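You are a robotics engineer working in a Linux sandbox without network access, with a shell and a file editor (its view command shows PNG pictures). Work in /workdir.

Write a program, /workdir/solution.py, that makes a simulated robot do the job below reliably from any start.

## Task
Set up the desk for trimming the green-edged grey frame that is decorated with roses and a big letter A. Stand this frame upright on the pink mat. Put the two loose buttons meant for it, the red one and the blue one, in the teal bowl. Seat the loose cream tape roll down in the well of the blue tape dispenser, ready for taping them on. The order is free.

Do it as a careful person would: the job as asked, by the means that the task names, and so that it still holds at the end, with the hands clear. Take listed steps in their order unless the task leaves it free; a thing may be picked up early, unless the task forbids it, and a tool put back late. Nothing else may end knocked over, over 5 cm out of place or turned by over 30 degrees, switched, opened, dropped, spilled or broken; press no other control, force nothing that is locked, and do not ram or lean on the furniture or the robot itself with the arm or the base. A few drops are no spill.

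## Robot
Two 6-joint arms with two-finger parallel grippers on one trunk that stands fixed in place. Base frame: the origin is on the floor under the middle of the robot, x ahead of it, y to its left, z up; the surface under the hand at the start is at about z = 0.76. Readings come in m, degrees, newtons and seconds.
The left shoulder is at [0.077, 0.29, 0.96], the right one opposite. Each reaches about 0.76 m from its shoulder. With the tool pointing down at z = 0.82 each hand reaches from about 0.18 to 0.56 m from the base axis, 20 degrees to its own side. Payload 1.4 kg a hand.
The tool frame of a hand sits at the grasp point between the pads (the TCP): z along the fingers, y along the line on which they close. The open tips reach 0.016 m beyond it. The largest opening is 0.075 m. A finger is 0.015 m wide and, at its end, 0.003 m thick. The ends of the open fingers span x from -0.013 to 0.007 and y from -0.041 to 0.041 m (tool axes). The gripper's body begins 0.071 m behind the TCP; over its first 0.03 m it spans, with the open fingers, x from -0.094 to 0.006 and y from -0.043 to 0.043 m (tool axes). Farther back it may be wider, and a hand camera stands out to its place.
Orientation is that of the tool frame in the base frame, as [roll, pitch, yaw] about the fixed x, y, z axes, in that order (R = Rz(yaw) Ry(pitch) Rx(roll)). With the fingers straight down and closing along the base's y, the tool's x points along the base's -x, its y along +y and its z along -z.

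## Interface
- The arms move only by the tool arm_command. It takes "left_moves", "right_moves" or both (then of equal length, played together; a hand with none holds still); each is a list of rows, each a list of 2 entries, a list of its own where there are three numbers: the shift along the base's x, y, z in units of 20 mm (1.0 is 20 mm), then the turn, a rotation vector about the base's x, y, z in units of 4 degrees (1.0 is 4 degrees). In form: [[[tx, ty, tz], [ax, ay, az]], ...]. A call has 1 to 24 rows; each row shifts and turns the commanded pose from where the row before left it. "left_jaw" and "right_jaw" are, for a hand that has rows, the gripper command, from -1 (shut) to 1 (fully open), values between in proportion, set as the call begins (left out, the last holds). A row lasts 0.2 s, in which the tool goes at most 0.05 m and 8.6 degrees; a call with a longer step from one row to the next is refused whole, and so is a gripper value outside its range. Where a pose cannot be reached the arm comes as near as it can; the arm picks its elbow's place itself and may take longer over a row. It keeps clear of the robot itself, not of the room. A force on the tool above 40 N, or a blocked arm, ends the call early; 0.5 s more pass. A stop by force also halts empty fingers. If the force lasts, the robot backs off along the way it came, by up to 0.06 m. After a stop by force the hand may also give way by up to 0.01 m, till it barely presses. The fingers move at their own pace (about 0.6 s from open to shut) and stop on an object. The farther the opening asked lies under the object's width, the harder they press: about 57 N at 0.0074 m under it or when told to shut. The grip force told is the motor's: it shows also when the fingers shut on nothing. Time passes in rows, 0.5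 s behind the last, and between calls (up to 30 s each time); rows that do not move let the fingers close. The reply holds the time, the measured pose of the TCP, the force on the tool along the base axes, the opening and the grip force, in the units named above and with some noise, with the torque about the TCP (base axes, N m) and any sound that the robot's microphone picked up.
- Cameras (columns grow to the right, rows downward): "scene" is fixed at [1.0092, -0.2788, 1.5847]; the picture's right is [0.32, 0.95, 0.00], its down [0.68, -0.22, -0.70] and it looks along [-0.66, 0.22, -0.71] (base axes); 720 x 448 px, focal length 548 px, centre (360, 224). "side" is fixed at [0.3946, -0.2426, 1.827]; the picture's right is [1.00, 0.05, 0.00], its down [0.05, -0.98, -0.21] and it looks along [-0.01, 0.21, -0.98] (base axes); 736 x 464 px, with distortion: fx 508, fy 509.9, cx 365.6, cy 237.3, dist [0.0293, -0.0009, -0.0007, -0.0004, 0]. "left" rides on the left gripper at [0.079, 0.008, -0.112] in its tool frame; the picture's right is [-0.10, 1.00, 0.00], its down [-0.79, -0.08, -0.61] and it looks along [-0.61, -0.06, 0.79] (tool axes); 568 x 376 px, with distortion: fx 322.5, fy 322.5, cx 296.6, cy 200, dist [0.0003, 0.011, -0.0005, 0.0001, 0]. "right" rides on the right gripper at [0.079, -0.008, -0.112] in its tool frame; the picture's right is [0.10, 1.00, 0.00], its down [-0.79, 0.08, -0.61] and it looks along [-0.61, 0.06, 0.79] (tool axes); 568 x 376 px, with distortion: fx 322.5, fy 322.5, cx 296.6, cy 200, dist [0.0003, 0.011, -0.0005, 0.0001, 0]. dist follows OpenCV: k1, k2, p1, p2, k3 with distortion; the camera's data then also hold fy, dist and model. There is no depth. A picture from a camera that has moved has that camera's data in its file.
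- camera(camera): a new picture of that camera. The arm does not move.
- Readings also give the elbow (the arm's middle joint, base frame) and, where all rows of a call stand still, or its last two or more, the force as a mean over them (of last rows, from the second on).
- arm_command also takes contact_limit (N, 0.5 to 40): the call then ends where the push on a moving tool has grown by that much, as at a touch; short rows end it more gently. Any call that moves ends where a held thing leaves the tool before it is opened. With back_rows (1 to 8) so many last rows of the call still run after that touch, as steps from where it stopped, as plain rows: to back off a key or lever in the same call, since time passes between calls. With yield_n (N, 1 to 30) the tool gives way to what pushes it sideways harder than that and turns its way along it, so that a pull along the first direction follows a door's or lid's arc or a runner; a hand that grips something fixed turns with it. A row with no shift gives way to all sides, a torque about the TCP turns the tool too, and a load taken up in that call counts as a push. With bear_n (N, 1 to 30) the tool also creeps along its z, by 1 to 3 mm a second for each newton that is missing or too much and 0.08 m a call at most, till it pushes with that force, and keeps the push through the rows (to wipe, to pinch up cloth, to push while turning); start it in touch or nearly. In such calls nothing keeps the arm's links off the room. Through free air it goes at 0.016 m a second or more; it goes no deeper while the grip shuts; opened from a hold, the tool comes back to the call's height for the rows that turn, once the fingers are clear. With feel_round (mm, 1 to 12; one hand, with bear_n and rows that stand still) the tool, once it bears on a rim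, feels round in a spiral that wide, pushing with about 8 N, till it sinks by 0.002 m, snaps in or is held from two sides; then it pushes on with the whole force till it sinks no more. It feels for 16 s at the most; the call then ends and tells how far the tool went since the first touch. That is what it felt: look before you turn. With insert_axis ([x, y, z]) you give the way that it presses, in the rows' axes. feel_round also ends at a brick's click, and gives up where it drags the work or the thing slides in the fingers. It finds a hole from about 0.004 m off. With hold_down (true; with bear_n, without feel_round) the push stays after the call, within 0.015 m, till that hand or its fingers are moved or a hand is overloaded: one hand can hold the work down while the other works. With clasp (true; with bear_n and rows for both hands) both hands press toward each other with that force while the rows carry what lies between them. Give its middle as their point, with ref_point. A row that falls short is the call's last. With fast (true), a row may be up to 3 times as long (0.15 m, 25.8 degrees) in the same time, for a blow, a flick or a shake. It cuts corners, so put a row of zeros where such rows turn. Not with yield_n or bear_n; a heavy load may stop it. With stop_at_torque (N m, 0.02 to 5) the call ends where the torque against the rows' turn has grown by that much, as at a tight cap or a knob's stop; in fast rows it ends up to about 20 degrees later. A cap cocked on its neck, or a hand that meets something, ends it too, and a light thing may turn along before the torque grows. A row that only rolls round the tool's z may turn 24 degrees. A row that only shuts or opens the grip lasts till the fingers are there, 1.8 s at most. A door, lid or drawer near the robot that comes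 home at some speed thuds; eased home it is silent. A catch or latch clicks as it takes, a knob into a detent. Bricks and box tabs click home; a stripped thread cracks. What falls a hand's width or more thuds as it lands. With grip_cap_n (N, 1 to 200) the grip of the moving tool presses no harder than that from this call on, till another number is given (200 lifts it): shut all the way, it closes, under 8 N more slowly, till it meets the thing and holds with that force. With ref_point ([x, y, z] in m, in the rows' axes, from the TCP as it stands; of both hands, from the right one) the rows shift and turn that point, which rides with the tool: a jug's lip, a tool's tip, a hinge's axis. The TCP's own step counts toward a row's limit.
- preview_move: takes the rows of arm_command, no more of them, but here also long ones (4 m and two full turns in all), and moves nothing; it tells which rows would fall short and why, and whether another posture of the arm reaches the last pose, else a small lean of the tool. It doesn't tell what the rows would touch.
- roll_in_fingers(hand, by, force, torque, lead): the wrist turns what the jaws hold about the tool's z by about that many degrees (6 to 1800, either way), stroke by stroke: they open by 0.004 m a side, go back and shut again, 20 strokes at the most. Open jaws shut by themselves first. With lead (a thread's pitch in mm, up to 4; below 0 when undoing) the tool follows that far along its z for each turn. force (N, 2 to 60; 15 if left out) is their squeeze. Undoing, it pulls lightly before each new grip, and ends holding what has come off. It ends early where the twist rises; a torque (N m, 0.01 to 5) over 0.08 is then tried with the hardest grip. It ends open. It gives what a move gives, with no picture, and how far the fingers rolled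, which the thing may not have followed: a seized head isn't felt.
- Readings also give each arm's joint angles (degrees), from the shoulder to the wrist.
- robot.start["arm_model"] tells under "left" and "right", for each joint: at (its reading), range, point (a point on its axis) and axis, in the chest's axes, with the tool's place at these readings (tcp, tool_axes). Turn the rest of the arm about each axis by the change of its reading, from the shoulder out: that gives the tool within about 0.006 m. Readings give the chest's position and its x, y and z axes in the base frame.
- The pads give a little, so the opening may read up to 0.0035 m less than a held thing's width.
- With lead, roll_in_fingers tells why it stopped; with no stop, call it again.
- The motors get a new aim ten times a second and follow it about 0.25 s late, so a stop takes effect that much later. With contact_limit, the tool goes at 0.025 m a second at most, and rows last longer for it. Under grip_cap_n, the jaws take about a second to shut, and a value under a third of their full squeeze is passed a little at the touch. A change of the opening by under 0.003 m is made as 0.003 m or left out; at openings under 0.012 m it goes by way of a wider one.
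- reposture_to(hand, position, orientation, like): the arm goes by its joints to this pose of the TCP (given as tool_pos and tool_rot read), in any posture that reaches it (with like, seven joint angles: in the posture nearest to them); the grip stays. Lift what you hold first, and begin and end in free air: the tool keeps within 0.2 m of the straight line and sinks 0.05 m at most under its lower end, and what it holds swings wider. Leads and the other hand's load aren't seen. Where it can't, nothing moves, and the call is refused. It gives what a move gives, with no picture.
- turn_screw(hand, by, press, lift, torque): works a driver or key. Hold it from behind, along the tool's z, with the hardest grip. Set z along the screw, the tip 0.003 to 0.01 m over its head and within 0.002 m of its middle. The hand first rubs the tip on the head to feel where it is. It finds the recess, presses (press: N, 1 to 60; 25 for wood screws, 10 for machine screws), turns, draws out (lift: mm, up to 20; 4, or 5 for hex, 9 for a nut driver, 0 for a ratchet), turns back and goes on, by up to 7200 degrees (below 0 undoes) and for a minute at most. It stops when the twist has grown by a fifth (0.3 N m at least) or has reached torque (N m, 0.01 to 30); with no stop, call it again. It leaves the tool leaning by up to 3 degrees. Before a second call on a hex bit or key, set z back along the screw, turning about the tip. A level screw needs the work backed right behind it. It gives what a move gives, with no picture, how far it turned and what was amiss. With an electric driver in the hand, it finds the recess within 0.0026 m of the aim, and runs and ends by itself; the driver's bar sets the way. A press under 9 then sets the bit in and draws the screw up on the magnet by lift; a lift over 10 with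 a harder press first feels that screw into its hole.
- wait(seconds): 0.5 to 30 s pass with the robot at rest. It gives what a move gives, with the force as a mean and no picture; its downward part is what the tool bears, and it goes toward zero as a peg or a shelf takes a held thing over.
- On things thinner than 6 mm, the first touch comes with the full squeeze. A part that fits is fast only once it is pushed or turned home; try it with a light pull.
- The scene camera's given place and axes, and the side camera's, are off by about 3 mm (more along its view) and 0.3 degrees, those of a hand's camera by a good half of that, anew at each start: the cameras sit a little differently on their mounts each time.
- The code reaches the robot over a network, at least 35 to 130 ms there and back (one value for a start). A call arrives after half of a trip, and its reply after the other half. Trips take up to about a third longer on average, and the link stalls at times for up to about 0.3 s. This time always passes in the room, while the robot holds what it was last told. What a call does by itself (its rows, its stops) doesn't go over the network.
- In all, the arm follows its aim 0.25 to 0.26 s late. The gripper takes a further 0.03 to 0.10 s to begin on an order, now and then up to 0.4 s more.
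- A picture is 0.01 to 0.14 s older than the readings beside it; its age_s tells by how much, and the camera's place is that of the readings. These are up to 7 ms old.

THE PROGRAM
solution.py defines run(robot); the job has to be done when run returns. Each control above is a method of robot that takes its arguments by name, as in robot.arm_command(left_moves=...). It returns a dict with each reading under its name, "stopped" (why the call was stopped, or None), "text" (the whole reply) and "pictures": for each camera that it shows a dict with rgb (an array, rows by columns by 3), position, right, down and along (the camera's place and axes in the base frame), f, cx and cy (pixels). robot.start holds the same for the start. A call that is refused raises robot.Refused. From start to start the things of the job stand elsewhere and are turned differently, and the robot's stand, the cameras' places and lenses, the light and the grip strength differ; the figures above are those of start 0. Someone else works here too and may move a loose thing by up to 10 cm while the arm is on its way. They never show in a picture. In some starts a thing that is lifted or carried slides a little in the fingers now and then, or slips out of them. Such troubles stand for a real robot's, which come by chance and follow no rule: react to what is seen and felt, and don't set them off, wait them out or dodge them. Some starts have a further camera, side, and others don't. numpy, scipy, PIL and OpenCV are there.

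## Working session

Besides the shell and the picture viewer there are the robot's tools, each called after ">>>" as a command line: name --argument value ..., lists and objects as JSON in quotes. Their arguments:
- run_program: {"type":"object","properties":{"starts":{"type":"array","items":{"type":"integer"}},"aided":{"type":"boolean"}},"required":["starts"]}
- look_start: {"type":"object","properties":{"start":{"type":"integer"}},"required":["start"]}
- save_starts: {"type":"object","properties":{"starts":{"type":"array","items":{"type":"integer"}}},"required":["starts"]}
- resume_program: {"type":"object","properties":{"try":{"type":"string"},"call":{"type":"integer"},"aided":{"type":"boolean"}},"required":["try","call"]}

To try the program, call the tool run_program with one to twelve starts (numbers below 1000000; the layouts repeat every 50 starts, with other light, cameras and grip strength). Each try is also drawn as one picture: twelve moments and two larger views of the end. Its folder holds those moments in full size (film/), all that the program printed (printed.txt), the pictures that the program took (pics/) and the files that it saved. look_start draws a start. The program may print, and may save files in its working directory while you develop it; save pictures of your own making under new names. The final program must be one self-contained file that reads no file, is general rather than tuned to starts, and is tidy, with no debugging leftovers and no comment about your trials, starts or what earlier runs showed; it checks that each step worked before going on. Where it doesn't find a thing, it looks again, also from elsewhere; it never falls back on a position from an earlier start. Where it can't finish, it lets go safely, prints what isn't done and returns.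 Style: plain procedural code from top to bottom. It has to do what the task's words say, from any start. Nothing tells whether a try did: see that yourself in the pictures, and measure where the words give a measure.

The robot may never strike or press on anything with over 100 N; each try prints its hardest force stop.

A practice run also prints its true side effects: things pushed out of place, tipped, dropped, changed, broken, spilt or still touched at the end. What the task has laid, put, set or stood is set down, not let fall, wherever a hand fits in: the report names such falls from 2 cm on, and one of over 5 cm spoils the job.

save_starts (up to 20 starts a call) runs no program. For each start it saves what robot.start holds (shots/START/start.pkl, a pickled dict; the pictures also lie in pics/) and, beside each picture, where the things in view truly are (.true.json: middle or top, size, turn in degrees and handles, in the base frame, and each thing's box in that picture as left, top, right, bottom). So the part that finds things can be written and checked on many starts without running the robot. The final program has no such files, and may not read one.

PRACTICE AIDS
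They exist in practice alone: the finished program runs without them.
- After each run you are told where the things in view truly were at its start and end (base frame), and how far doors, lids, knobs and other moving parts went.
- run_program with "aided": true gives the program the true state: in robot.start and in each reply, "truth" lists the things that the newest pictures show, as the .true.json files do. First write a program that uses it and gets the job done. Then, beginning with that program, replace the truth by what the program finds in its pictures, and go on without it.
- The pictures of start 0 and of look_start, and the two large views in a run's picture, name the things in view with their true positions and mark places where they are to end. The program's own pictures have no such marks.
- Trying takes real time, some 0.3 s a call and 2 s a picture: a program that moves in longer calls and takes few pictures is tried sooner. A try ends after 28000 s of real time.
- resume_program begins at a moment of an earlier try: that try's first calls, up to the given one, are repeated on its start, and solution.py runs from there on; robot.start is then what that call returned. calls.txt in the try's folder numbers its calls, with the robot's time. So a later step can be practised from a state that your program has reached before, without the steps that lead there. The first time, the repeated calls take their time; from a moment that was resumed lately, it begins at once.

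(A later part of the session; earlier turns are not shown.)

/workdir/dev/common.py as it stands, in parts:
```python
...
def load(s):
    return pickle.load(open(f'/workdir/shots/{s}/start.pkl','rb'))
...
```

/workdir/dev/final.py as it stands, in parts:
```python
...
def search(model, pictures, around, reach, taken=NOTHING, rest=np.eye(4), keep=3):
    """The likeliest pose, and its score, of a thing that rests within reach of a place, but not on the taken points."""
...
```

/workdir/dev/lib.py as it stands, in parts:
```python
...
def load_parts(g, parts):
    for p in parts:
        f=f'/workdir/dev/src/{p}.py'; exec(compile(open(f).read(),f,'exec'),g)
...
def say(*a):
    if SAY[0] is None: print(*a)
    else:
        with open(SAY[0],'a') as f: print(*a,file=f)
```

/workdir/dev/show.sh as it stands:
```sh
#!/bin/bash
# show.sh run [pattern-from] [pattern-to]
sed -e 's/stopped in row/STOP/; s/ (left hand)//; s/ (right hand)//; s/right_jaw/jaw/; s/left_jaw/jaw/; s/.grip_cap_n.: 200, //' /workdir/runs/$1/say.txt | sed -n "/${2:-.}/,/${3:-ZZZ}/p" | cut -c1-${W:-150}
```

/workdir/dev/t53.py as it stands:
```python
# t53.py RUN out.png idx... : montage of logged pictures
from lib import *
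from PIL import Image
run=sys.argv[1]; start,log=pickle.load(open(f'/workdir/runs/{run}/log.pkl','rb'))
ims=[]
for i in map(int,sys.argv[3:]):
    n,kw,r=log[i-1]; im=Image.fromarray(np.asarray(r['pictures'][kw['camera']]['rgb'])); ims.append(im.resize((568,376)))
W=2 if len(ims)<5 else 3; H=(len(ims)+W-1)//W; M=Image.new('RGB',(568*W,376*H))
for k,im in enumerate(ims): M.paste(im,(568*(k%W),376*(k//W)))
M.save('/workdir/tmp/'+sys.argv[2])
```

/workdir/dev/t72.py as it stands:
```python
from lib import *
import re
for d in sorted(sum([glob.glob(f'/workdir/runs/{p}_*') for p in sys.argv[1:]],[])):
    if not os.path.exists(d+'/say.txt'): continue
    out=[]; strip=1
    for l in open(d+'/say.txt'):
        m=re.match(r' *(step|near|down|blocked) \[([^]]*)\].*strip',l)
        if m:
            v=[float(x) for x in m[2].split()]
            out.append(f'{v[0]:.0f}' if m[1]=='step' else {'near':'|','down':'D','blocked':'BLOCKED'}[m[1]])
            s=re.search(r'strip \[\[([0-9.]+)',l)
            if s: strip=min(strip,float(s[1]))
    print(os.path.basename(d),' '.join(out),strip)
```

```bash
cd /workdir/dev; python3 t72.py 027; W=170 ./show.sh 027_start134 'PLAN roll' 'PLAN frame'
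```

```text
027_start105 0 -2 -1 | -0 1 -4 -1 | -0 D 0.811
027_start109 -2 -2 | -0 -1 | 0 1 1 D 0.812
027_start110 -0 -3 -1 | -1 0 -2 -2 | 1 0 -0 D 0.811
027_start128 1 -2 | -0 -1 | -1 0 -0 D 0.81
027_start131 1 0 -3 0 -1 | -2 -1 | -1 0 1 D 0.81
027_start134 -0 -1 -1 | -0 -0 -4 -2 -1 | -0 0 D 0.815
027_start139 -1 -2 -1 | -2 0 -4 -2 | 1 0 1 D 0.81
027_start34 -2 -1 | 1 -2 | -2 0 D 0.811
027_start61 -3 0 -2 0 0 -1 | -1 1 0 -2 | -0 -0 -0 D 0.81
027_start67 -1 -1 | 1 -2 -2 -2 | 0 0 D 0.81
027_start73 1 -1 | -2 -1 -2 -0 | -0 -1 D 0 -2 -1 | -2 -1 | -1 -1 -1 D 0.816
PLAN roll right final 7.9 place [ 0.459 -0.064  0.781] skew [15. -0. -0.] q [ 36.  58.  55.  50.  68. -55.] [30. 44. 75. 50. 93. 30.]
  #23 t=71.5 r n=1 {'jaw': 0.28} [0.2315, -0.504, 1.1296] F [-0.1, 0.1, -0.3] gap 0.048 0.1  
  #24 t=77.0 r n=24  [0.5172, -0.0885, 0.9241] F [-6.2, -2.0, -1.5] gap 0.048 0.1  
  #25 t=78.8 r n=6  [0.4811, 0.0174, 0.8745] F [-4.9, -3.1, 0.3] gap 0.048 0.1  
  #28 t=80.3 r n=1  [0.4806, 0.0175, 0.8733] F [-5.2, -3.1, -0.4] gap 0.048 0.1  
  pic#29 r  q=0.75 a=984 chi=14 [-6.7  0.7  4.5 -0.8  0.3 -0.1]
refit roll [483.8  40.4 785.5] yaw 3 err [ 1.8 -5.6  0.5] -0.1 [1.69 1.69 1.  ] False
  #30 t=82.5 r n=6  [0.4832, 0.0307, 0.8567] F [-3.7, -3.1, 0.4] gap 0.048 0.1  
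  #31 t=84.6 r n=7  [0.4857, 0.0415, 0.8287] F [-4.7, -3.7, 0.9] gap 0.048 0.2  
  #32 t=85.5 r n=1  [0.4857, 0.0415, 0.8287] F [-4.6, -3.7, 0.1] gap 0.048 0.0  
  pic#33 r  q=0.74 a=694 chi=1 [-0.3 -1.   1.  -0.1  0.  -0. ]
refit roll [483.2  39.8 785.5] yaw 4 err [ 1.2 -6.2  0.5] 0.9 [1.1  0.62 1.  ] False
  #34 t=87.4 r n=4  [0.4836, 0.0427, 0.8275] F [2.0, 0.6, 0.7] gap 0.048 0.0  
  #35 t=89.1 r n=5  [0.4818, 0.0418, 0.8175] F [1.7, -0.3, 1.2] gap 0.048 0.1  
down -3.1 [2.2 1.8 2.4]
  #36 t=90.4 r n=2 {'jaw': -1.0} [0.4821, 0.0427, 0.8178] F [1.5, 0.1, 1.4] gap 0.018 54.8  
took roll right
  #37 t=92.8 r n=9  [0.4802, 0.042, 0.8728] F [-1.7, 0.1, -2.4] gap 0.018 53.9  
  #38 t=103.0 r n=24  [0.4535, -0.0577, 0.8854] F [-3.8, -2.3, -0.7] gap 0.018 54.4  
  #39 t=103.9 r n=1  [0.4535, -0.0577, 0.8854] F [-0.4, 0.8, 0.4] gap 0.018 53.7  
  #40 t=104.7 r n=1  [0.4535, -0.0578, 0.8854] F [-0.2, 1.1, -0.5] gap 0.018 54.4  
  pic#41 r  q=0.85 a=1085 chi=7 [ 4.3  0.8  1.1 -0.   0.1  0.4]
refit dispenser [451.6 -64.3 788. ] yaw -1 err [ 1.6 -4.3  0. ] -0.8 [1.43 1.42 0.36] False
regauge roll [463.2 -68.  853.3] yaw -92 err [ 1.2 -4.   0.3] -1.0 [1.51 1.47] [-1.4 -2.6  0.6 10.8  0.  39.6]
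  #44 t=107.8 r n=6  [0.4478, -0.0546, 0.8936] F [5.6, 3.3, 0.0] gap 0.018 54.6  
  #45 t=109.4 r n=5  [0.4489, -0.0534, 0.8856] F [5.1, 1.7, 1.6] gap 0.018 53.9  
  step [-0.2  0.7 92.5] true [ 2. -2. 93.] strip [[0.816, 0.816]]
  #46 t=111.1 r n=5  [0.4479, -0.0537, 0.8802] F [2.0, 1.4, 1.4] gap 0.018 54.0  
  step [-1.1  0.9 88.2] true [ 1. -2. 88.] strip [[0.816, 0.816]]
  #47 t=111.9 r n=1  [0.4478, -0.0537, 0.8801] F [2.1, 0.9, 0.8] gap 0.018 53.5  
  pic#48 r  q=0.86 a=1083 chi=9 [ 1.8 -1.4  0.1 -0.1 -0.1 -0.2]
  #49 t=113.7 r n=4  [0.447, -0.0533, 0.8803] F [-2.5, -1.9, -0.5] gap 0.018 54.0  
  step [-1.2 -0.8 87.7] true [ 0. -1. 88.] strip [[0.816, 0.816]]
  #50 t=114.6 r n=1  [0.4471, -0.0533, 0.8803] F [-2.4, -1.5, -0.2] gap 0.018 53.9  
  pic#51 r  q=0.86 a=1103 chi=2 [ 0.8 -0.3 -0.  -0.  -0.1 -0. ]
near [-0.8 -1.1 87.7] true [ 0. -1. 88.] strip [[0.816, 0.816]]
  #52 t=116.7 r n=5  [0.4477, -0.0521, 0.8729] F [-0.4, 0.1, 2.0] gap 0.018 53.6  
  step [-0.2  0.2 80.6] true [ 1.  0. 81.] strip [[0.816, 0.816]]
  #53 t=118.3 r n=5  [0.4478, -0.0519, 0.8633] F [0.1, 0.1, 1.3] gap 0.018 54.1  
  step [-0.1  0.2 70.9] true [ 1.  0. 71.] strip [[0.816, 0.816]]
  #54 t=119.1 r n=1  [0.4478, -0.0519, 0.8632] F [-0.3, -0.4, 1.4] gap 0.018 53.7  
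  pic#55 r  q=0.88 a=993 chi=2 [ 1.2 -0.7  0.7 -0.  -0.  -0. ]
  #56 t=120.9 r n=4  [0.4444, -0.052, 0.8617] F [-1.4, -1.3, -0.5] gap 0.018 54.7  
  step [-3.8 -0.8 69.5] true [-3.  0. 70.] strip [[0.815, 0.816]]
  #57 t=121.8 r n=1  [0.4444, -0.052, 0.8617] F [-2.6, -0.9, 0.0] gap 0.018 53.8  
  pic#58 r  q=0.89 a=955 chi=1 [ 0.5  0.3 -0.1 -0.   0.   0. ]
  #59 t=123.6 r n=4  [0.446, -0.0521, 0.8606] F [-3.2, -2.9, 0.2] gap 0.018 54.4  
  step [-2.  -0.5 68.4] true [-2.  1. 68.] strip [[0.815, 0.816]]
  #60 t=124.4 r n=1  [0.446, -0.0521, 0.8606] F [-4.1, -2.5, 0.2] gap 0.018 54.0  
  pic#61 r  q=0.89 a=971 chi=1 [ 0.1  0.3 -0.   0.1 -0.   0.1]
  #62 t=126.2 r n=4  [0.4478, -0.0521, 0.8605] F [-1.8, -0.5, 0.7] gap 0.018 53.7  
  step [-1.   0.5 68.3] true [ 0.  1. 68.] strip [[0.815, 0.816]]
  #63 t=127.1 r n=1  [0.4478, -0.0521, 0.8605] F [-0.5, -0.8, 1.2] gap 0.018 54.1  
  pic#64 r  q=0.89 a=975 chi=1 [0.5 0.2 0.4 0.  0.1 0. ]
near [-1.   0.7 68.4] true [ 0.  1. 68.] strip [[0.815, 0.816]]
  #65 t=128.9 r n=4  [0.4484, -0.0516, 0.8566] F [-0.5, 0.0, 1.5] gap 0.018 53.8  
  step [-0.3  1.2 64.3] true [ 1.  1. 64.] strip [[0.815, 0.816]]
  #66 t=130.6 r n=5  [0.449, -0.0511, 0.8489] F [0.4, 0.6, 2.5] gap 0.0178 53.8  
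  step [ 0.5  1.7 56.6] true [ 2.  2. 57.] strip [[0.815, 0.816]]
down [ 0.5  1.7 56.6] 7.3 true [ 2.  2. 57.] strip [[0.815, 0.816]]
  #67 t=131.7 r n=2 {'jaw': -0.33333333333333326} [0.4493, -0.0507, 0.8478] F [0.3, 0.3, 1.8] gap 0.0248 0.0  
  #68 t=132.6 r n=1  [0.4493, -0.0507, 0.8477] F [-0.1, -0.2, 2.2] gap 0.0248 0.1  
  pic#69 r  q=0.89 a=860 chi=1 [ 0.6  0.2  0.7  0.  -0.   0. ]
loose roll [458.3 -65.  796.1] yaw 90 err [ 0.3 -4.   1.1] -0.3 [0]
  #70 t=134.2 r n=2 {'jaw': -0.040000000000000036} [0.4487, -0.0513, 0.8451] F [-0.5, -0.7, 1.7] gap 0.0358 0.0  
  #71 t=136.9 r n=10  [0.4367, -0.0535, 0.8988] F [0.0, -1.2, -1.8] gap 0.0358 0.1  
  #72 t=137.7 r n=1  [0.4367, -0.0535, 0.8989] F [1.0, -0.9, -1.3] gap 0.0358 0.1  
  pic#73 r  q=0.90 a=1257 chi=2 [ 1.4 -0.4 -0.4 -0.   0.2 -0. ]
seated roll [458.9 -64.5 793.9] yaw 89 err [ 0.9 -3.5 -1.1] -0.8 [1.81]
PLAN frame left final 6.5 place [0.652 0.052 0.762] skew [0. 0. 0.] q [-21.   3. 133.  47.  49.  -3.] [22. 42. 80. 18. 89. 94.]
```

```bash
cd /workdir/dev; cat > t73.py <<'E'
from lib import *
for run in sys.argv[1:]:
    start,log=pickle.load(open(f'/workdir/runs/{run}/log.pkl','rb')); last=None
    for i,(n,kw,rep) in enumerate(log):
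        t=[(x['centre'],x.get('foot_top_z'),x['yaw']) for x in rep.get('truth',[]) if x['name']=='tape strip']
        r=[x['centre'] for x in rep.get('truth',[]) if x['name']=='tape roll']
        if t and t!=last: print(run,i+1,n,t,r); last=t
print([x for x in start['truth'] if x['name'] in('tape strip','tape dispenser','tape roll')])
E
python3 t73.py 027_start134 026_start134 027_start34 025_start101| cut -c1-700; python3 t53.py 027_start134 m.png 55 58 64 69 73 74
```

```text
027_start134 1 arm_command [([0.415, -0.06, 0.816], [0.816, 0.816], -90.0)] [[0.482, 0.046, 0.785]]
027_start134 56 arm_command [([0.415, -0.06, 0.816], [0.815, 0.816], -90.0)] [[0.454, -0.06, 0.83]]
027_start134 67 arm_command [([0.418, -0.06, 0.785], [0.767, 0.803], -57.0)] [[0.458, -0.061, 0.795]]
026_start134 1 arm_command [([0.415, -0.06, 0.816], [0.816, 0.816], -90.0)] [[0.482, 0.046, 0.785]]
026_start134 56 arm_command [([0.415, -0.06, 0.816], [0.815, 0.816], -90.0)] [[0.453, -0.062, 0.83]]
026_start134 63 arm_command [([0.415, -0.06, 0.816], [0.816, 0.816], -90.0)] [[0.459, -0.059, 0.817]]
027_start34 1 arm_command [([0.415, -0.06, 0.816], [0.816, 0.816], -90.0)] [[0.482, 0.046, 0.785]]
027_start34 53 arm_command [([0.415, -0.06, 0.814], [0.812, 0.816], -90.0)] [[0.455, -0.06, 0.823]]
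027_start34 54 arm_command [([0.415, -0.06, 0.814], [0.811, 0.816], -90.0)] [[0.457, -0.059, 0.817]]
027_start34 55 arm_command [([0.415, -0.06, 0.816], [0.816, 0.816], -90.0)] [[0.458, -0.061, 0.795]]
025_start101 1 arm_command [([0.415, -0.06, 0.816], [0.816, 0.816], -90.0)] [[0.414, 0.086, 0.785]]
025_start101 56 arm_command [([0.415, -0.06, 0.816], [0.815, 0.816], -90.0)] [[0.454, -0.062, 0.83]]
025_start101 59 arm_command [([0.415, -0.06, 0.815], [0.814, 0.816], -90.0)] [[0.454, -0.062, 0.828]]
025_start101 66 arm_command [([0.415, -0.06, 0.816], [0.816, 0.816], -90.0)] [[0.459, -0.058, 0.818]]
[{'name': 'tape roll', 'centre': [0.414, 0.086, 0.785], 'size': [0.033, 0.051, 0.051], 'yaw': -14.0, 'tilt': 0, 'foot_top_z': [0.76, 0.811]}, {'name': 'tape strip', 'centre': [0.415, -0.06, 0.816], 'size': [0.019, 0.037, 0.0], 'yaw': -90.0, 'tilt': 0, 'foot_top_z': [0.816, 0.816]}, {'name': 'tape dispenser', 'centre': [0.45, -0.06, 0.788], 'size': [0.055, 0.116, 0.056], 'yaw': -90.0, 'tilt': 0, 'foot_top_z': [0.76, 0.816]}]
```

View /workdir/tmp/m.png

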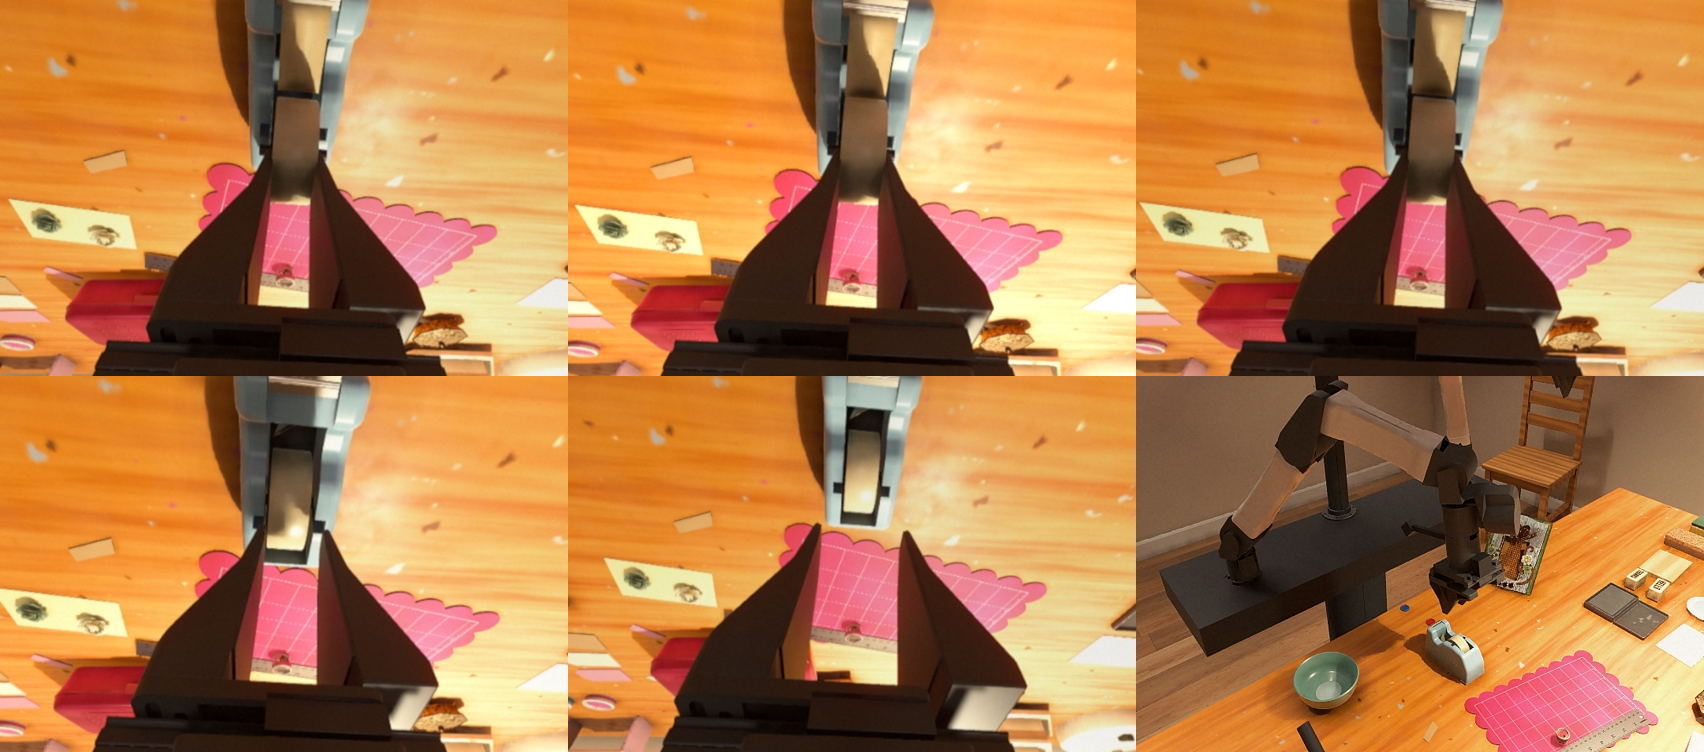

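```bash
cd /workdir/dev; cat > t74.py <<'E'
from lib import *
import re
for d in sorted(glob.glob('/workdir/runs/0*_start*')):
    if not os.path.exists(d+'/say.txt') or not os.path.exists(d+'/log.pkl'): continue
    txt=open(d+'/say.txt').read()
    rows=re.findall(r'^ *(step|down) \[([^]]*)\].*true \[([^]]*)\] strip \[(.*)\]',txt,flags=re.M)
    if not rows: continue
    start,log=pickle.load(open(d+'/log.pkl','rb'))
    st=[x for n,kw,r in log for x in r.get('truth',[]) if x['name']=='tape strip']
    popped=any(x['foot_top_z'][1]<0.812 or x['foot_top_z'][1]>0.82 for x in st)
    o=[]
    for k,e,t,s in rows:
        e=[float(x) for x in e.split()]; t=[float(x) for x in t.split()]; s=re.search(r'0\.(\d+)',s); s=(int(s[1].ljust(3,'0'))-816) if s else '?'
        if k=='down': o.append(f'D(est {e[0]:.1f},{e[1]:.1f},{e[2]:.0f})')
        elif t[2]<72: o.append(f'{t[0]:.0f},{t[1]:.0f},{t[2]:.0f}:{s}')
    print(os.path.basename(d)[:3]+'_'+d.split('start')[1],'POPPED' if popped else '',' '.join(o))
E
python3 t74.py
```

```text
012_3  D(est -0.3,-1.2,53) D(est -1.2,-1.8,48) D(est -1.2,-1.8,48) D(est 0.2,-0.3,57) D(est 0.6,-1.3,58) D(est 1.9,-1.4,58) D(est 0.4,1.5,57) D(est 2.5,-0.3,50) D(est 2.5,-0.3,50) D(est -1.1,-0.0,54) D(est -0.2,-1.1,55) D(est 1.3,-1.1,56)
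013_3  0,-1,71:0 -1,0,68:0 -1,-1,67:0 0,-1,63:-2 1,-2,57:-2 D(est 0.5,-1.5,57) -2,0,65:-3 -2,-1,65:-3 0,-1,64:-2 0,-1,63:-2 0,-2,57:-4 D(est -0.4,-2.0,57) -1,1,68:0 -1,1,68:0 -1,0,67:-1 0,0,67:-1 2,-1,64:-1 1,-2,57:-2 D(est 1.2,-0.5,57) 0,-2,69:-1 -2,-1,64:-4 -2,-1,64:-4 -1,-2,63:-4 -1,-2,63:-4 0,-2,57:-5 D(est -0.1,-0.6,56) 1,-1,70:0 -1,-1,67:-1 0,-1,66:-1 0,-2,64:-1 0,-1,53:-6 D(est -0.5,-0.1,52) 1,-2,69:0 -1,-1,66:-1 0,-2,62:-3 0,-2,57:-5 D(est -1.1,-1.2,56) 2,-1,69:0 -2,2,63:-5 -1,1,63:-3 0,-1,64:-3 2,-2,64:0 2,-2,59:0 D(est 0.2,-2.1,58) -1,-2,71:0 0,-1,67:0 0,0,63:-3 1,-1,54:-5 D(est -0.4,-0.1,54)
014_3  D(est 0.8,-1.5,56)
015_3  D(est 1.4,1.8,58)
016_3  D(est 4.4,-0.0,58)
017_0  -2,2,70:0 0,-1,67:0 1,-2,58:-2 D(est 1.8,-2.7,57)
017_1  0,-1,70:0 1,0,64:0 1,0,55:-3 1,1,50:-3 D(est 0.5,1.7,49)
017_5  -1,-1,68:0 -1,0,67:-1 -1,0,63:-3 0,0,54:-6 0,0,54:-6 D(est 0.1,-0.5,54)
017_6  0,1,64:-1 0,1,53:-5 0,1,53:-6 D(est -0.4,0.7,52)
018_11  1,-2,62:-1 2,-2,58:0 D(est 1.5,-0.4,57)
018_12  0,1,65:-1 0,1,54:-6 0,1,54:-6 D(est 0.2,0.3,53)
018_23  -2,1,62:-6 0,-1,62:-2 0,-0,63:-2 1,-1,59:-4 0,-0,46:-5 0,-0,46:-5 D(est -0.9,1.1,46)
018_30  -2,-2,69:-1 -2,-1,68:-1 0,0,67:-1 0,0,53:-6 0,0,53:-6 D(est 1.0,-1.2,52)
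018_37  -2,0,71:0 -1,0,71:0 -2,-2,70:0 -3,-1,69:-2 0,0,66:0 0,1,54:-5 0,0,54:-5 D(est 0.9,1.0,53)
018_38  -3,1,68:-3 -4,1,71:0 0,-0,64:0 2,-0,55:-3 2,-0,54:-3 D(est 1.8,-0.7,54)
018_8  -1,-1,62:-3 1,-1,55:-5 1,-1,52:-4 D(est 0.2,-0.1,50)
018_9  -1,0,64:-3 0,0,54:-5 0,-1,51:-7 D(est -0.3,0.5,50)
019_10  -1,-1,71:0 0,0,63:-3 0,0,53:-6 0,0,53:-6 D(est 0.4,0.7,52)
019_13  -1,-1,63:-4 -1,-1,56:-6 -1,-1,55:-6 D(est 0.0,-0.5,54)
019_14  1,1,70:0 0,1,62:-2 1,1,55:-4 1,1,52:-5 D(est -0.1,0.1,53)
019_15  -4,2,71:-1 1,-1,64:0 -0,0,50:-6 -0,0,50:-6 D(est 0.4,-0.2,49)
019_2  -2,0,62:-5 -1,-1,56:-7 0,-1,53:-6 D(est 0.9,-0.9,52)
019_23  1,2,70:0 2,1,57:-1 0,1,46:-36 0,1,46:-36 D(est -1.5,1.5,46)
019_3  0,0,70:0 1,0,64:0 0,-1,52:-6 0,-1,52:-6 D(est -1.2,-1.7,50)
019_4  0,0,61:-4 0,0,55:-5 0,0,52:-6 D(est -1.3,0.8,51)
019_7  -1,0,71:0 -1,0,62:-4 0,-1,54:-6 0,-1,50:-7 D(est -0.7,-0.8,49)
019_9  0,0,64:-2 0,0,54:-5 0,0,54:-5 D(est 0.5,0.2,52)
021_18  -1,-1,70:0 0,0,64:-2 0,0,54:-5 0,0,51:-6 D(est -1.2,0.0,51)
021_19  -1,1,64:-2 0,2,58:-5 D(est 0.6,1.0,57)
021_20  -3,0,66:-3 -2,0,56:-7 0,1,55:-6 D(est 1.6,1.3,52)
021_21  -1,0,61:-5 0,-1,53:-6 0,-1,53:-6 D(est -0.2,-0.9,53)
021_22  -1,-1,68:-1 -2,0,68:-1 0,1,65:-1 1,1,53:-5 0,1,50:-5 D(est 0.1,0.6,50)
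021_24  -1,-1,62:-4 0,0,54:-6 0,-1,49:-6 D(est -0.5,0.8,49)
021_25  0,0,62:-4 -1,0,55:-6 0,0,49:-6 D(est -0.1,0.8,49)
021_26  -1,0,63:-3 0,0,53:-6 0,0,53:-5 D(est -0.2,-0.5,52)
021_27  -1,-1,71:0 -1,-1,64:-2 0,-1,55:-6 -1,-1,55:-6 D(est -0.3,0.1,54)
021_28  -1,0,59:-5 1,1,57:-2 D(est 1.0,0.8,58)
021_29  -2,-1,69:-1 -2,-1,63:-5 -2,-1,56:-7 D(est -0.9,-0.3,56)
021_31  -2,2,71:0 -1,1,67:-1 0,0,66:-1 0,0,55:-5 D(est 0.3,-0.5,56)
022_32  -1,0,63:-4 0,-1,54:-6 0,-1,51:-6 D(est 0.3,-0.2,50)
022_33  -1,-1,69:0 1,1,69:0 0,0,51:-6 0,0,51:-6 D(est -0.9,-0.2,48)
022_34  -2,0,69:-1 -2,0,69:-1 -2,1,69:-1 0,2,65:-1 0,3,57:-4 D(est 0.3,2.1,56)
022_35  0,0,65:-1 1,1,55:-4 0,0,51:-6 D(est -0.6,-0.1,50)
022_36  -1,0,71:0 -3,0,59:-7 D(est -2.5,1.0,58)
022_39  -2,-2,69:-1 -1,0,69:-1 0,0,65:-1 0,0,55:-6 0,0,52:-6 D(est 0.4,-0.1,50)
022_58  -2,-1,63:-4 -1,-1,55:-6 -1,-1,55:-6 D(est 0.1,-0.1,54)
022_61  -4,-0,69:-3 -4,1,69:-2 -1,-1,70:0 2,-1,68:0 2,-1,58:0 D(est 3.0,-1.0,57) -1,1,62:-5 -1,1,55:-6 -1,1,48:-6 D(est -0.3,0.4,47)
022_67  -3,-0,70:-1 -1,-1,70:-1 -1,-1,62:-4 1,-1,58:-4 D(est 0.4,-1.6,57)
022_73  4,-1,70:0 5,-1,70:0 5,-1,69:0 7,-1,69:0 6,-2,65:0 6,-2,62:0 6,-4,62:0 D(est 0.2,-0.8,62) 2,-1,68:0 3,-0,67:0 4,-1,68:0 6,-1,70:0 6,-0,63:0 6,-0,60:0 6,-0,60:0 D(est -1.0,1.5,60)
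022_80  -2,1,62:-5 0,1,57:-5 D(est 0.4,1.0,57)
022_88  2,-1,70:0 0,-1,70:0 1,-1,58:-4 2,-1,58:-1 D(est -0.3,-0.1,59)
023_55  -4,0,70:-2 0,1,70:0 -2,-1,70:0 2,0,69:0 1,0,64:0 1,0,56:-4 D(est 0.0,0.8,56)
024_53  0,-1,71:0 -1,0,62:-3 1,1,55:-3 0,0,46:0 D(est -1.5,-0.2,46)
024_54  -1,0,63:-4 -1,0,55:-6 0,0,52:-6 D(est 0.9,0.1,51)
024_56  -2,-1,62:-5 0,0,55:-6 0,0,54:-6 D(est 0.1,2.0,53)
024_57  -2,-1,69:-1 -1,-2,65:-2 -1,-2,57:-6 D(est -0.6,-1.4,57)
024_59  -2,0,71:0 -2,0,62:-5 0,0,53:-6 0,0,53:-6 D(est 0.3,1.0,52)
024_60  -1,0,71:0 0,0,64:-1 0,0,51:-6 0,0,51:-6 D(est -0.7,1.3,51)
025_100  -2,0,69:0 -1,-1,65:-2 0,-1,54:-6 0,-1,49:-6 D(est -0.2,-0.8,48)
025_101  -2,-1,71:0 -3,-2,70:-1 -3,-2,68:-2 -2,-1,68:-2 0,1,66:-2 2,2,58:0 D(est 1.6,2.4,57)
025_102  -1,0,65:-2 0,0,53:-6 0,0,52:-6 D(est -0.1,-0.7,51)
025_104  -2,0,61:-5 0,0,52:-6 0,0,52:-6 D(est -0.3,0.2,51)
025_105  -1,-1,70:0 1,0,67:0 1,0,50:-5 1,-1,50:-5 D(est -0.4,-0.1,49)
025_106  -2,0,69:0 -2,-1,63:-5 0,0,56:-5 0,1,54:-6 D(est -0.3,0.5,52)
025_107  -2,0,70:0 -2,0,61:-5 0,0,54:-6 0,0,53:-6 D(est 0.1,1.4,53)
025_59  -1,0,63:-3 -1,0,55:-6 0,0,53:-6 D(est 0.9,0.5,52)
025_73  4,-2,70:0 4,-2,61:0 4,-2,58:0 D(est -2.2,-0.1,59)
025_86  -2,-1,71:0 -2,-1,62:-5 -2,-1,56:-7 -1,-1,56:-7 D(est -0.5,-0.7,54)
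025_88  0,-1,63:-2 0,-1,54:-6 0,-1,54:-6 D(est 0.3,1.1,53)
026_103  0,0,69:0 -2,0,60:-6 -1,-1,55:-6 D(est -1.1,-1.1,56)
026_108  1,1,61:-2 2,-0,55:-3 2,-0,49:0 D(est -0.2,0.2,48)
026_109  -6,-2,70:-4 -1,0,71:0 2,1,68:0 1,1,54:-5 1,1,54:-5 D(est 1.2,2.4,53)
026_110  -3,-2,68:-3 -1,-1,68:-3 2,1,66:-3 1,1,55:-3 1,1,51:0 D(est 0.3,0.9,50)
026_111  0,-1,71:0 0,-1,63:-2 2,-2,58:0 D(est -0.2,-1.1,56)
026_119  -3,0,69:-1 -1,-1,62:-4 0,-1,52:-6 0,-1,50:-6 D(est 0.9,-1.0,52)
026_124  -2,0,71:0 -2,0,64:-4 -1,0,56:-6 0,0,53:-6 D(est 0.7,0.2,51)
026_128  -5,-2,69:-4 -2,-2,71:0 1,0,61:-1 D(est 0.5,1.3,60)
026_131  -1,0,70:0 -1,0,65:-3 0,-1,55:-6 0,-1,50:-7 D(est -0.6,-1.4,49)
026_134  -4,-2,70:-1 0,0,70:-1 3,2,66:-1 2,1,57:0 D(est 1.0,1.3,56)
026_138  0,-0,62:-3 0,-0,53:-6 0,-0,49:-6 D(est -0.1,0.3,49)
026_139  -4,-3,71:-1 -1,-1,71:-1 3,1,69:-1 3,2,59:0 D(est 2.6,2.2,58) -2,2,71:0 -1,2,65:-2 0,2,57:-5 D(est -0.7,1.3,56)
027_105  -1,-1,59:-5 D(est -0.3,0.1,59)
027_109  -2,0,71:0 0,0,64:-1 1,0,55:-4 1,0,53:-4 D(est 1.2,1.1,53)
027_110  -1,0,71:0 1,1,67:0 1,1,54:-4 1,1,52:-5 D(est -0.4,0.5,51)
027_128  -1,0,71:0 -1,0,60:-5 0,0,56:-5 0,0,51:-6 D(est -0.5,0.8,49)
027_131  -1,0,63:-4 -1,-1,56:-6 0,-1,53:-6 D(est 1.4,-1.7,52)
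027_134 POPPED 1,0,71:0 -3,0,70:-1 -2,1,68:-1 0,1,68:-1 1,1,64:-1 2,2,57:-1 D(est 0.5,1.7,57)
027_139  -5,-2,71:-2 -2,0,71:0 0,1,68:0 0,0,55:-6 0,1,50:-6 D(est 0.9,1.5,49)
027_34  -1,0,70:0 -2,0,63:-4 0,1,57:-5 D(est 0.2,0.8,56)
027_61  -1,-1,66:-2 -1,-1,55:-6 -1,-1,55:-6 D(est -0.1,-0.6,54)
027_67  -2,-1,70:0 0,-1,65:-1 0,-1,57:-6 D(est 0.5,0.1,56)
027_73  2,-2,70:0 4,-2,69:0 5,1,71:0 6,-1,65:0 6,-0,59:0 D(est -0.8,0.3,58) 3,-1,71:0 4,-2,62:0 3,-1,59:0 4,-2,58:0 D(est -0.9,0.2,59)
```

```bash
cd /workdir/dev; cat > t75.py <<'E'
from lib import *
from scipy.spatial.transform import Rotation
g={}; load_parts(g,['p1'])
def track(run):
    start,log=pickle.load(open(f'/workdir/runs/{run}/log.pkl','rb'))
    J=lambda r,h: np.array(r[h+'_joint angles'])[[0,1,3,4,5,6]]
    T={h:g['chain'](h,J(start,h))[0] for h in g['SIDE']}; out=[]
    for i,(n,kw,r) in enumerate(log):
        if n!='arm_command': continue
        h='left' if 'left_moves' in kw else 'right'; aims=[g['solve_joints'](h,T[h])]
        for s,a in kw[h+'_moves']:
            T[h]=g['pose'](Rotation.from_rotvec(np.radians(4*np.array(a))).as_matrix()@T[h][:3,:3],T[h][:3,3]+0.02*np.array(s)); aims.append(g['solve_joints'](h,T[h]))
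        out.append((i+1,h,np.array(aims),J(r,h),r))
    return out
if __name__=='__main__':
    run=sys.argv[1]; a,b=int(sys.argv[2]),int(sys.argv[3]); last={}
    np.set_printoptions(precision=2,floatmode='fixed',sign=' ')
    for i,h,aims,q,r in track(run):
        if a<=i<=b and h in last: print(i,h[0],'daim',aims[-1]-aims[0],'dq',q-last[h],'lag',aims[-1]-q)
        last[h]=q
E
python3 t75.py 027_start134 23 70; echo; python3 t75.py 027_start34 36 56
```

```text
23 r daim [ 0.00  0.00  0.00  0.00  0.00  0.00] dq [ 0.00  0.00 -0.10  0.00  0.20  0.30] lag [-0.10  0.08 -0.03  0.03 -0.25  0.00]
24 r daim [ 72.24  53.99 -22.86 -19.78 -19.69 -49.85] dq [ 72.00  53.00 -21.70 -20.30 -19.70 -49.30] lag [ 0.14  1.07 -1.19  0.55 -0.24 -0.55]
25 r daim [11.79  8.95 -3.81 -3.09 -3.25 -8.05] dq [11.80  8.60 -4.10 -2.60 -3.20 -8.30] lag [ 0.13  1.42 -0.89  0.05 -0.29 -0.29]
28 r daim [ 0.00  0.00  0.00  0.00  0.00  0.00] dq [ 0.00  0.20  0.00  0.00  0.00  0.00] lag [ 0.13  1.22 -0.89  0.05 -0.29 -0.29]
30 r daim [ 0.92  2.27 -0.11 -3.50 -0.11  1.93] dq [ 1.00  2.20  0.00 -3.40  0.00  1.20] lag [ 0.06  1.29 -1.00 -0.05 -0.41  0.44]
31 r daim [ 0.97  3.48 -0.50 -3.34  0.90  1.30] dq [ 0.70  4.10 -1.40 -2.70  0.00  1.30] lag [ 0.33  0.67 -0.10 -0.69  0.49  0.44]
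32 r daim [ 0.00  0.00  0.00  0.00  0.00  0.00] dq [ 0.00  0.00 -0.10  0.00  0.00  0.00] lag [ 0.33  0.67  0.00 -0.69  0.49  0.44]
34 r daim [ 0.00  0.00  0.00  0.89 -1.36  0.00] dq [ 0.10  0.10  0.20  0.00 -0.30  0.20] lag [ 0.23  0.57 -0.20  0.20 -0.56  0.24]
35 r daim [ 0.08  0.38  1.44 -1.84  0.08  0.09] dq [ 0.10  0.20  1.80 -1.80  0.00  0.00] lag [ 0.21  0.75 -0.56  0.16 -0.48  0.33]
36 r daim [ 0.00  0.00  0.00  0.00  0.00  0.00] dq [ 0.00  0.10 -0.10 -0.10 -0.10  0.00] lag [ 0.21  0.65 -0.46  0.26 -0.38  0.33]
37 r daim [ 0.00 -3.75 -8.37 10.35  0.00  0.00] dq [ 0.00 -2.40 -8.10 10.30  0.00  0.10] lag [ 0.22 -0.70 -0.73  0.30 -0.38  0.23]
38 r daim [ -6.03 -13.11  22.30  -2.39  27.37  85.38] dq [ -5.60 -14.50  21.60  -1.90  26.80  85.30] lag [-0.21  0.69 -0.03 -0.19  0.19  0.31]
39 r daim [ 0.00  0.00  0.00  0.00  0.00  0.00] dq [ 0.00  0.00  0.00  0.00  0.00  0.00] lag [-0.21  0.69 -0.03 -0.19  0.19  0.31]
40 r daim [ 0.00  0.00  0.00  0.00  0.00  0.00] dq [ 0.00  0.00  0.00  0.00  0.00  0.00] lag [-0.21  0.69 -0.03 -0.19  0.19  0.31]
44 r daim [ 0.96 -2.64  0.36  1.06 -1.29 -1.27] dq [ 0.60 -1.20  0.30  0.80 -0.50 -0.70] lag [ 0.15 -0.75  0.04  0.07 -0.60 -0.26]
45 r daim [-0.00  0.73  1.30 -2.27 -0.12 -0.00] dq [ 0.00  0.10  1.80 -2.40 -0.20  0.00] lag [ 0.15 -0.12 -0.46  0.21 -0.52 -0.26]
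46 r daim [ 0.00  0.74  0.94 -0.98  0.15  0.00] dq [ 0.00  0.00  1.00 -1.00 -0.20  0.00] lag [ 0.15  0.62 -0.52  0.23 -0.17 -0.26]
47 r daim [ 0.00  0.00  0.00  0.00  0.00  0.00] dq [ 0.00  0.00  0.10  0.00  0.00  0.00] lag [ 0.15  0.62 -0.62  0.23 -0.17 -0.26]
49 r daim [ 0.00 -0.00  0.00 -0.02 -0.40 -0.00] dq [ 0.00  0.00  0.00  0.10 -0.20  0.00] lag [ 0.15  0.62 -0.62  0.11 -0.37 -0.26]
50 r daim [ 0.00  0.00  0.00  0.00  0.00  0.00] dq [ 0.00  0.00  0.00  0.00  0.00  0.00] lag [ 0.15  0.62 -0.62  0.11 -0.37 -0.26]
52 r daim [-0.00  0.77  1.45 -1.88 -0.24  0.00] dq [ 0.10  0.50  0.80 -1.40  0.00  0.00] lag [ 0.05  0.89  0.03 -0.37 -0.62 -0.26]
53 r daim [ 0.00  0.42  1.51 -1.83 -0.06 -0.00] dq [ 0.00  0.50  1.40 -1.90  0.00  0.00] lag [ 0.05  0.81  0.13 -0.30 -0.68 -0.26]
54 r daim [ 0.00  0.00  0.00  0.00  0.00  0.00] dq [ 0.00  0.00  0.00  0.00  0.00  0.00] lag [ 0.05  0.81  0.13 -0.30 -0.68 -0.26]
56 r daim [ 0.00  0.00  0.00  0.61 -0.20 -0.00] dq [ 0.00  0.00  0.40  0.30 -0.50  0.00] lag [ 0.05  0.81 -0.27  0.01 -0.38 -0.26]
57 r daim [ 0.00  0.00  0.00  0.00  0.00  0.00] dq [ 0.00  0.00  0.00  0.00  0.00  0.00] lag [ 0.05  0.81 -0.27  0.01 -0.38 -0.26]
59 r daim [ 0.00  0.00  0.00 -0.72  0.58  0.00] dq [-0.10  0.20 -0.10 -0.30  0.00 -0.20] lag [ 0.15  0.61 -0.17 -0.41  0.20 -0.06]
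60 r daim [ 0.00  0.00  0.00  0.00  0.00  0.00] dq [ 0.00  0.00  0.00  0.00  0.00  0.00] lag [ 0.15  0.61 -0.17 -0.41  0.20 -0.06]
62 r daim [ 0.00  0.00 -0.00 -0.14  0.36  0.00] dq [ 0.10  0.00  0.00 -0.30  0.30  0.00] lag [ 0.05  0.61 -0.17 -0.25  0.26 -0.06]
63 r daim [ 0.00  0.00  0.00  0.00  0.00  0.00] dq [ 0.00  0.00  0.00  0.00  0.00  0.00] lag [ 0.05  0.61 -0.17 -0.25  0.26 -0.06]
65 r daim [-0.00  0.35  0.91 -1.25  0.06  0.00] dq [ 0.00  0.10  0.80 -1.20  0.00  0.00] lag [ 0.05  0.86 -0.06 -0.30  0.32 -0.06]
66 r daim [-0.00  0.64  1.54 -2.23  0.00 -0.00] dq [ 0.00  0.70  0.60 -1.30  0.00  0.10] lag [ 0.05  0.80  0.89 -1.22  0.32 -0.16]
67 r daim [ 0.00  0.00  0.00  0.00  0.00  0.00] dq [ 0.00  0.00  0.30 -0.50  0.00  0.00] lag [ 0.05  0.80  0.59 -0.72  0.32 -0.16]
68 r daim [ 0.00  0.00  0.00  0.00  0.00  0.00] dq [ 0.00  0.00  0.00  0.00  0.00  0.00] lag [ 0.05  0.80  0.59 -0.72  0.32 -0.16]
70 r daim [ 0.00  0.00  0.00  0.00  0.00  0.00] dq [-0.10  0.00  0.50 -0.50  0.00  0.00] lag [ 0.15  0.80  0.09 -0.22  0.32 -0.16]

36 r daim [-0.26 -0.00  2.03 -1.90 -0.07 -0.27] dq [-0.20  0.20  1.80 -1.60  0.00  0.00] lag [-0.00 -0.00  0.72 -1.08  0.08 -0.11]
37 r daim [ 0.00  0.00  0.00  0.00  0.00  0.00] dq [ 0.00 -0.20  0.40 -0.40  0.00  0.00] lag [-0.00  0.20  0.32 -0.68  0.08 -0.11]
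38 r daim [-0.12 -3.58 -8.67 10.50 -0.03 -0.12] dq [ 0.00 -2.80 -8.10  9.70  0.00  0.00] lag [-0.12 -0.58 -0.25  0.12  0.05 -0.23]
39 r daim [ -5.70 -10.99  18.72   1.54  26.08  84.81] dq [ -5.80 -12.20  18.30   1.50  25.60  84.00] lag [-0.02  0.63  0.17  0.16  0.54  0.58]
40 r daim [ 0.00  0.00  0.00  0.00  0.00  0.00] dq [ 0.00  0.00  0.00  0.00  0.00 -0.10] lag [-0.02  0.63  0.17  0.16  0.54  0.68]
41 r daim [ 0.00  0.00  0.00  0.00  0.00  0.00] dq [ 0.00  0.00  0.00  0.00  0.00  0.00] lag [-0.02  0.63  0.17  0.16  0.54  0.68]
45 r daim [-0.00  0.00  0.00  0.00 -1.00 -0.00] dq [ 0.00  0.00  0.20  0.10 -0.30  0.20] lag [-0.02  0.63 -0.03  0.06 -0.16  0.48]
46 r daim [-0.00  0.18  1.27 -2.36 -0.04  0.00] dq [ 0.00  0.40  1.20 -1.80  0.00  0.20] lag [-0.02  0.41  0.04 -0.50 -0.21  0.28]
47 r daim [ 0.00  0.00  0.00  0.00  0.00  0.00] dq [ 0.00 -0.10  0.00  0.00  0.00  0.00] lag [-0.02  0.51  0.04 -0.50 -0.21  0.28]
49 r daim [ 0.00  0.22  1.19 -1.40 -0.17 -0.00] dq [ 0.10  0.10  0.70 -1.20  0.00  0.10] lag [-0.12  0.63  0.53 -0.70 -0.38  0.18]
50 r daim [ 0.00  0.39  1.85 -1.95  0.05  0.00] dq [ 0.00  0.20  2.80 -2.70  0.00  0.10] lag [-0.12  0.82 -0.42  0.04 -0.33  0.08]
51 r daim [ 0.00  0.00  0.00  0.00  0.00  0.00] dq [ 0.00  0.00  0.00  0.00  0.00  0.00] lag [-0.12  0.82 -0.42  0.04 -0.33  0.08]
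53 r daim [-0.00  0.31  0.97 -1.37 -0.13 -0.00] dq [ 0.00  0.30  0.90 -1.10 -0.20  0.00] lag [-0.12  0.84 -0.35 -0.23 -0.25  0.08]
54 r daim [-0.00  0.50  1.33 -1.85 -0.01 -0.00] dq [ 0.00  0.80  0.10 -1.10  0.00  0.00] lag [-0.12  0.54  0.88 -0.98 -0.27  0.08]
55 r daim [ 0.00  0.00  0.00  0.00  0.00  0.00] dq [ 0.00  0.00  0.80 -0.60  0.00  0.00] lag [-0.12  0.54  0.08 -0.38 -0.27  0.08]
56 r daim [ 0.00  0.00  0.00  0.00  0.00  0.00] dq [ 0.00  0.00  0.00  0.00  0.00  0.00] lag [-0.12  0.54  0.08 -0.38 -0.27  0.08]
```

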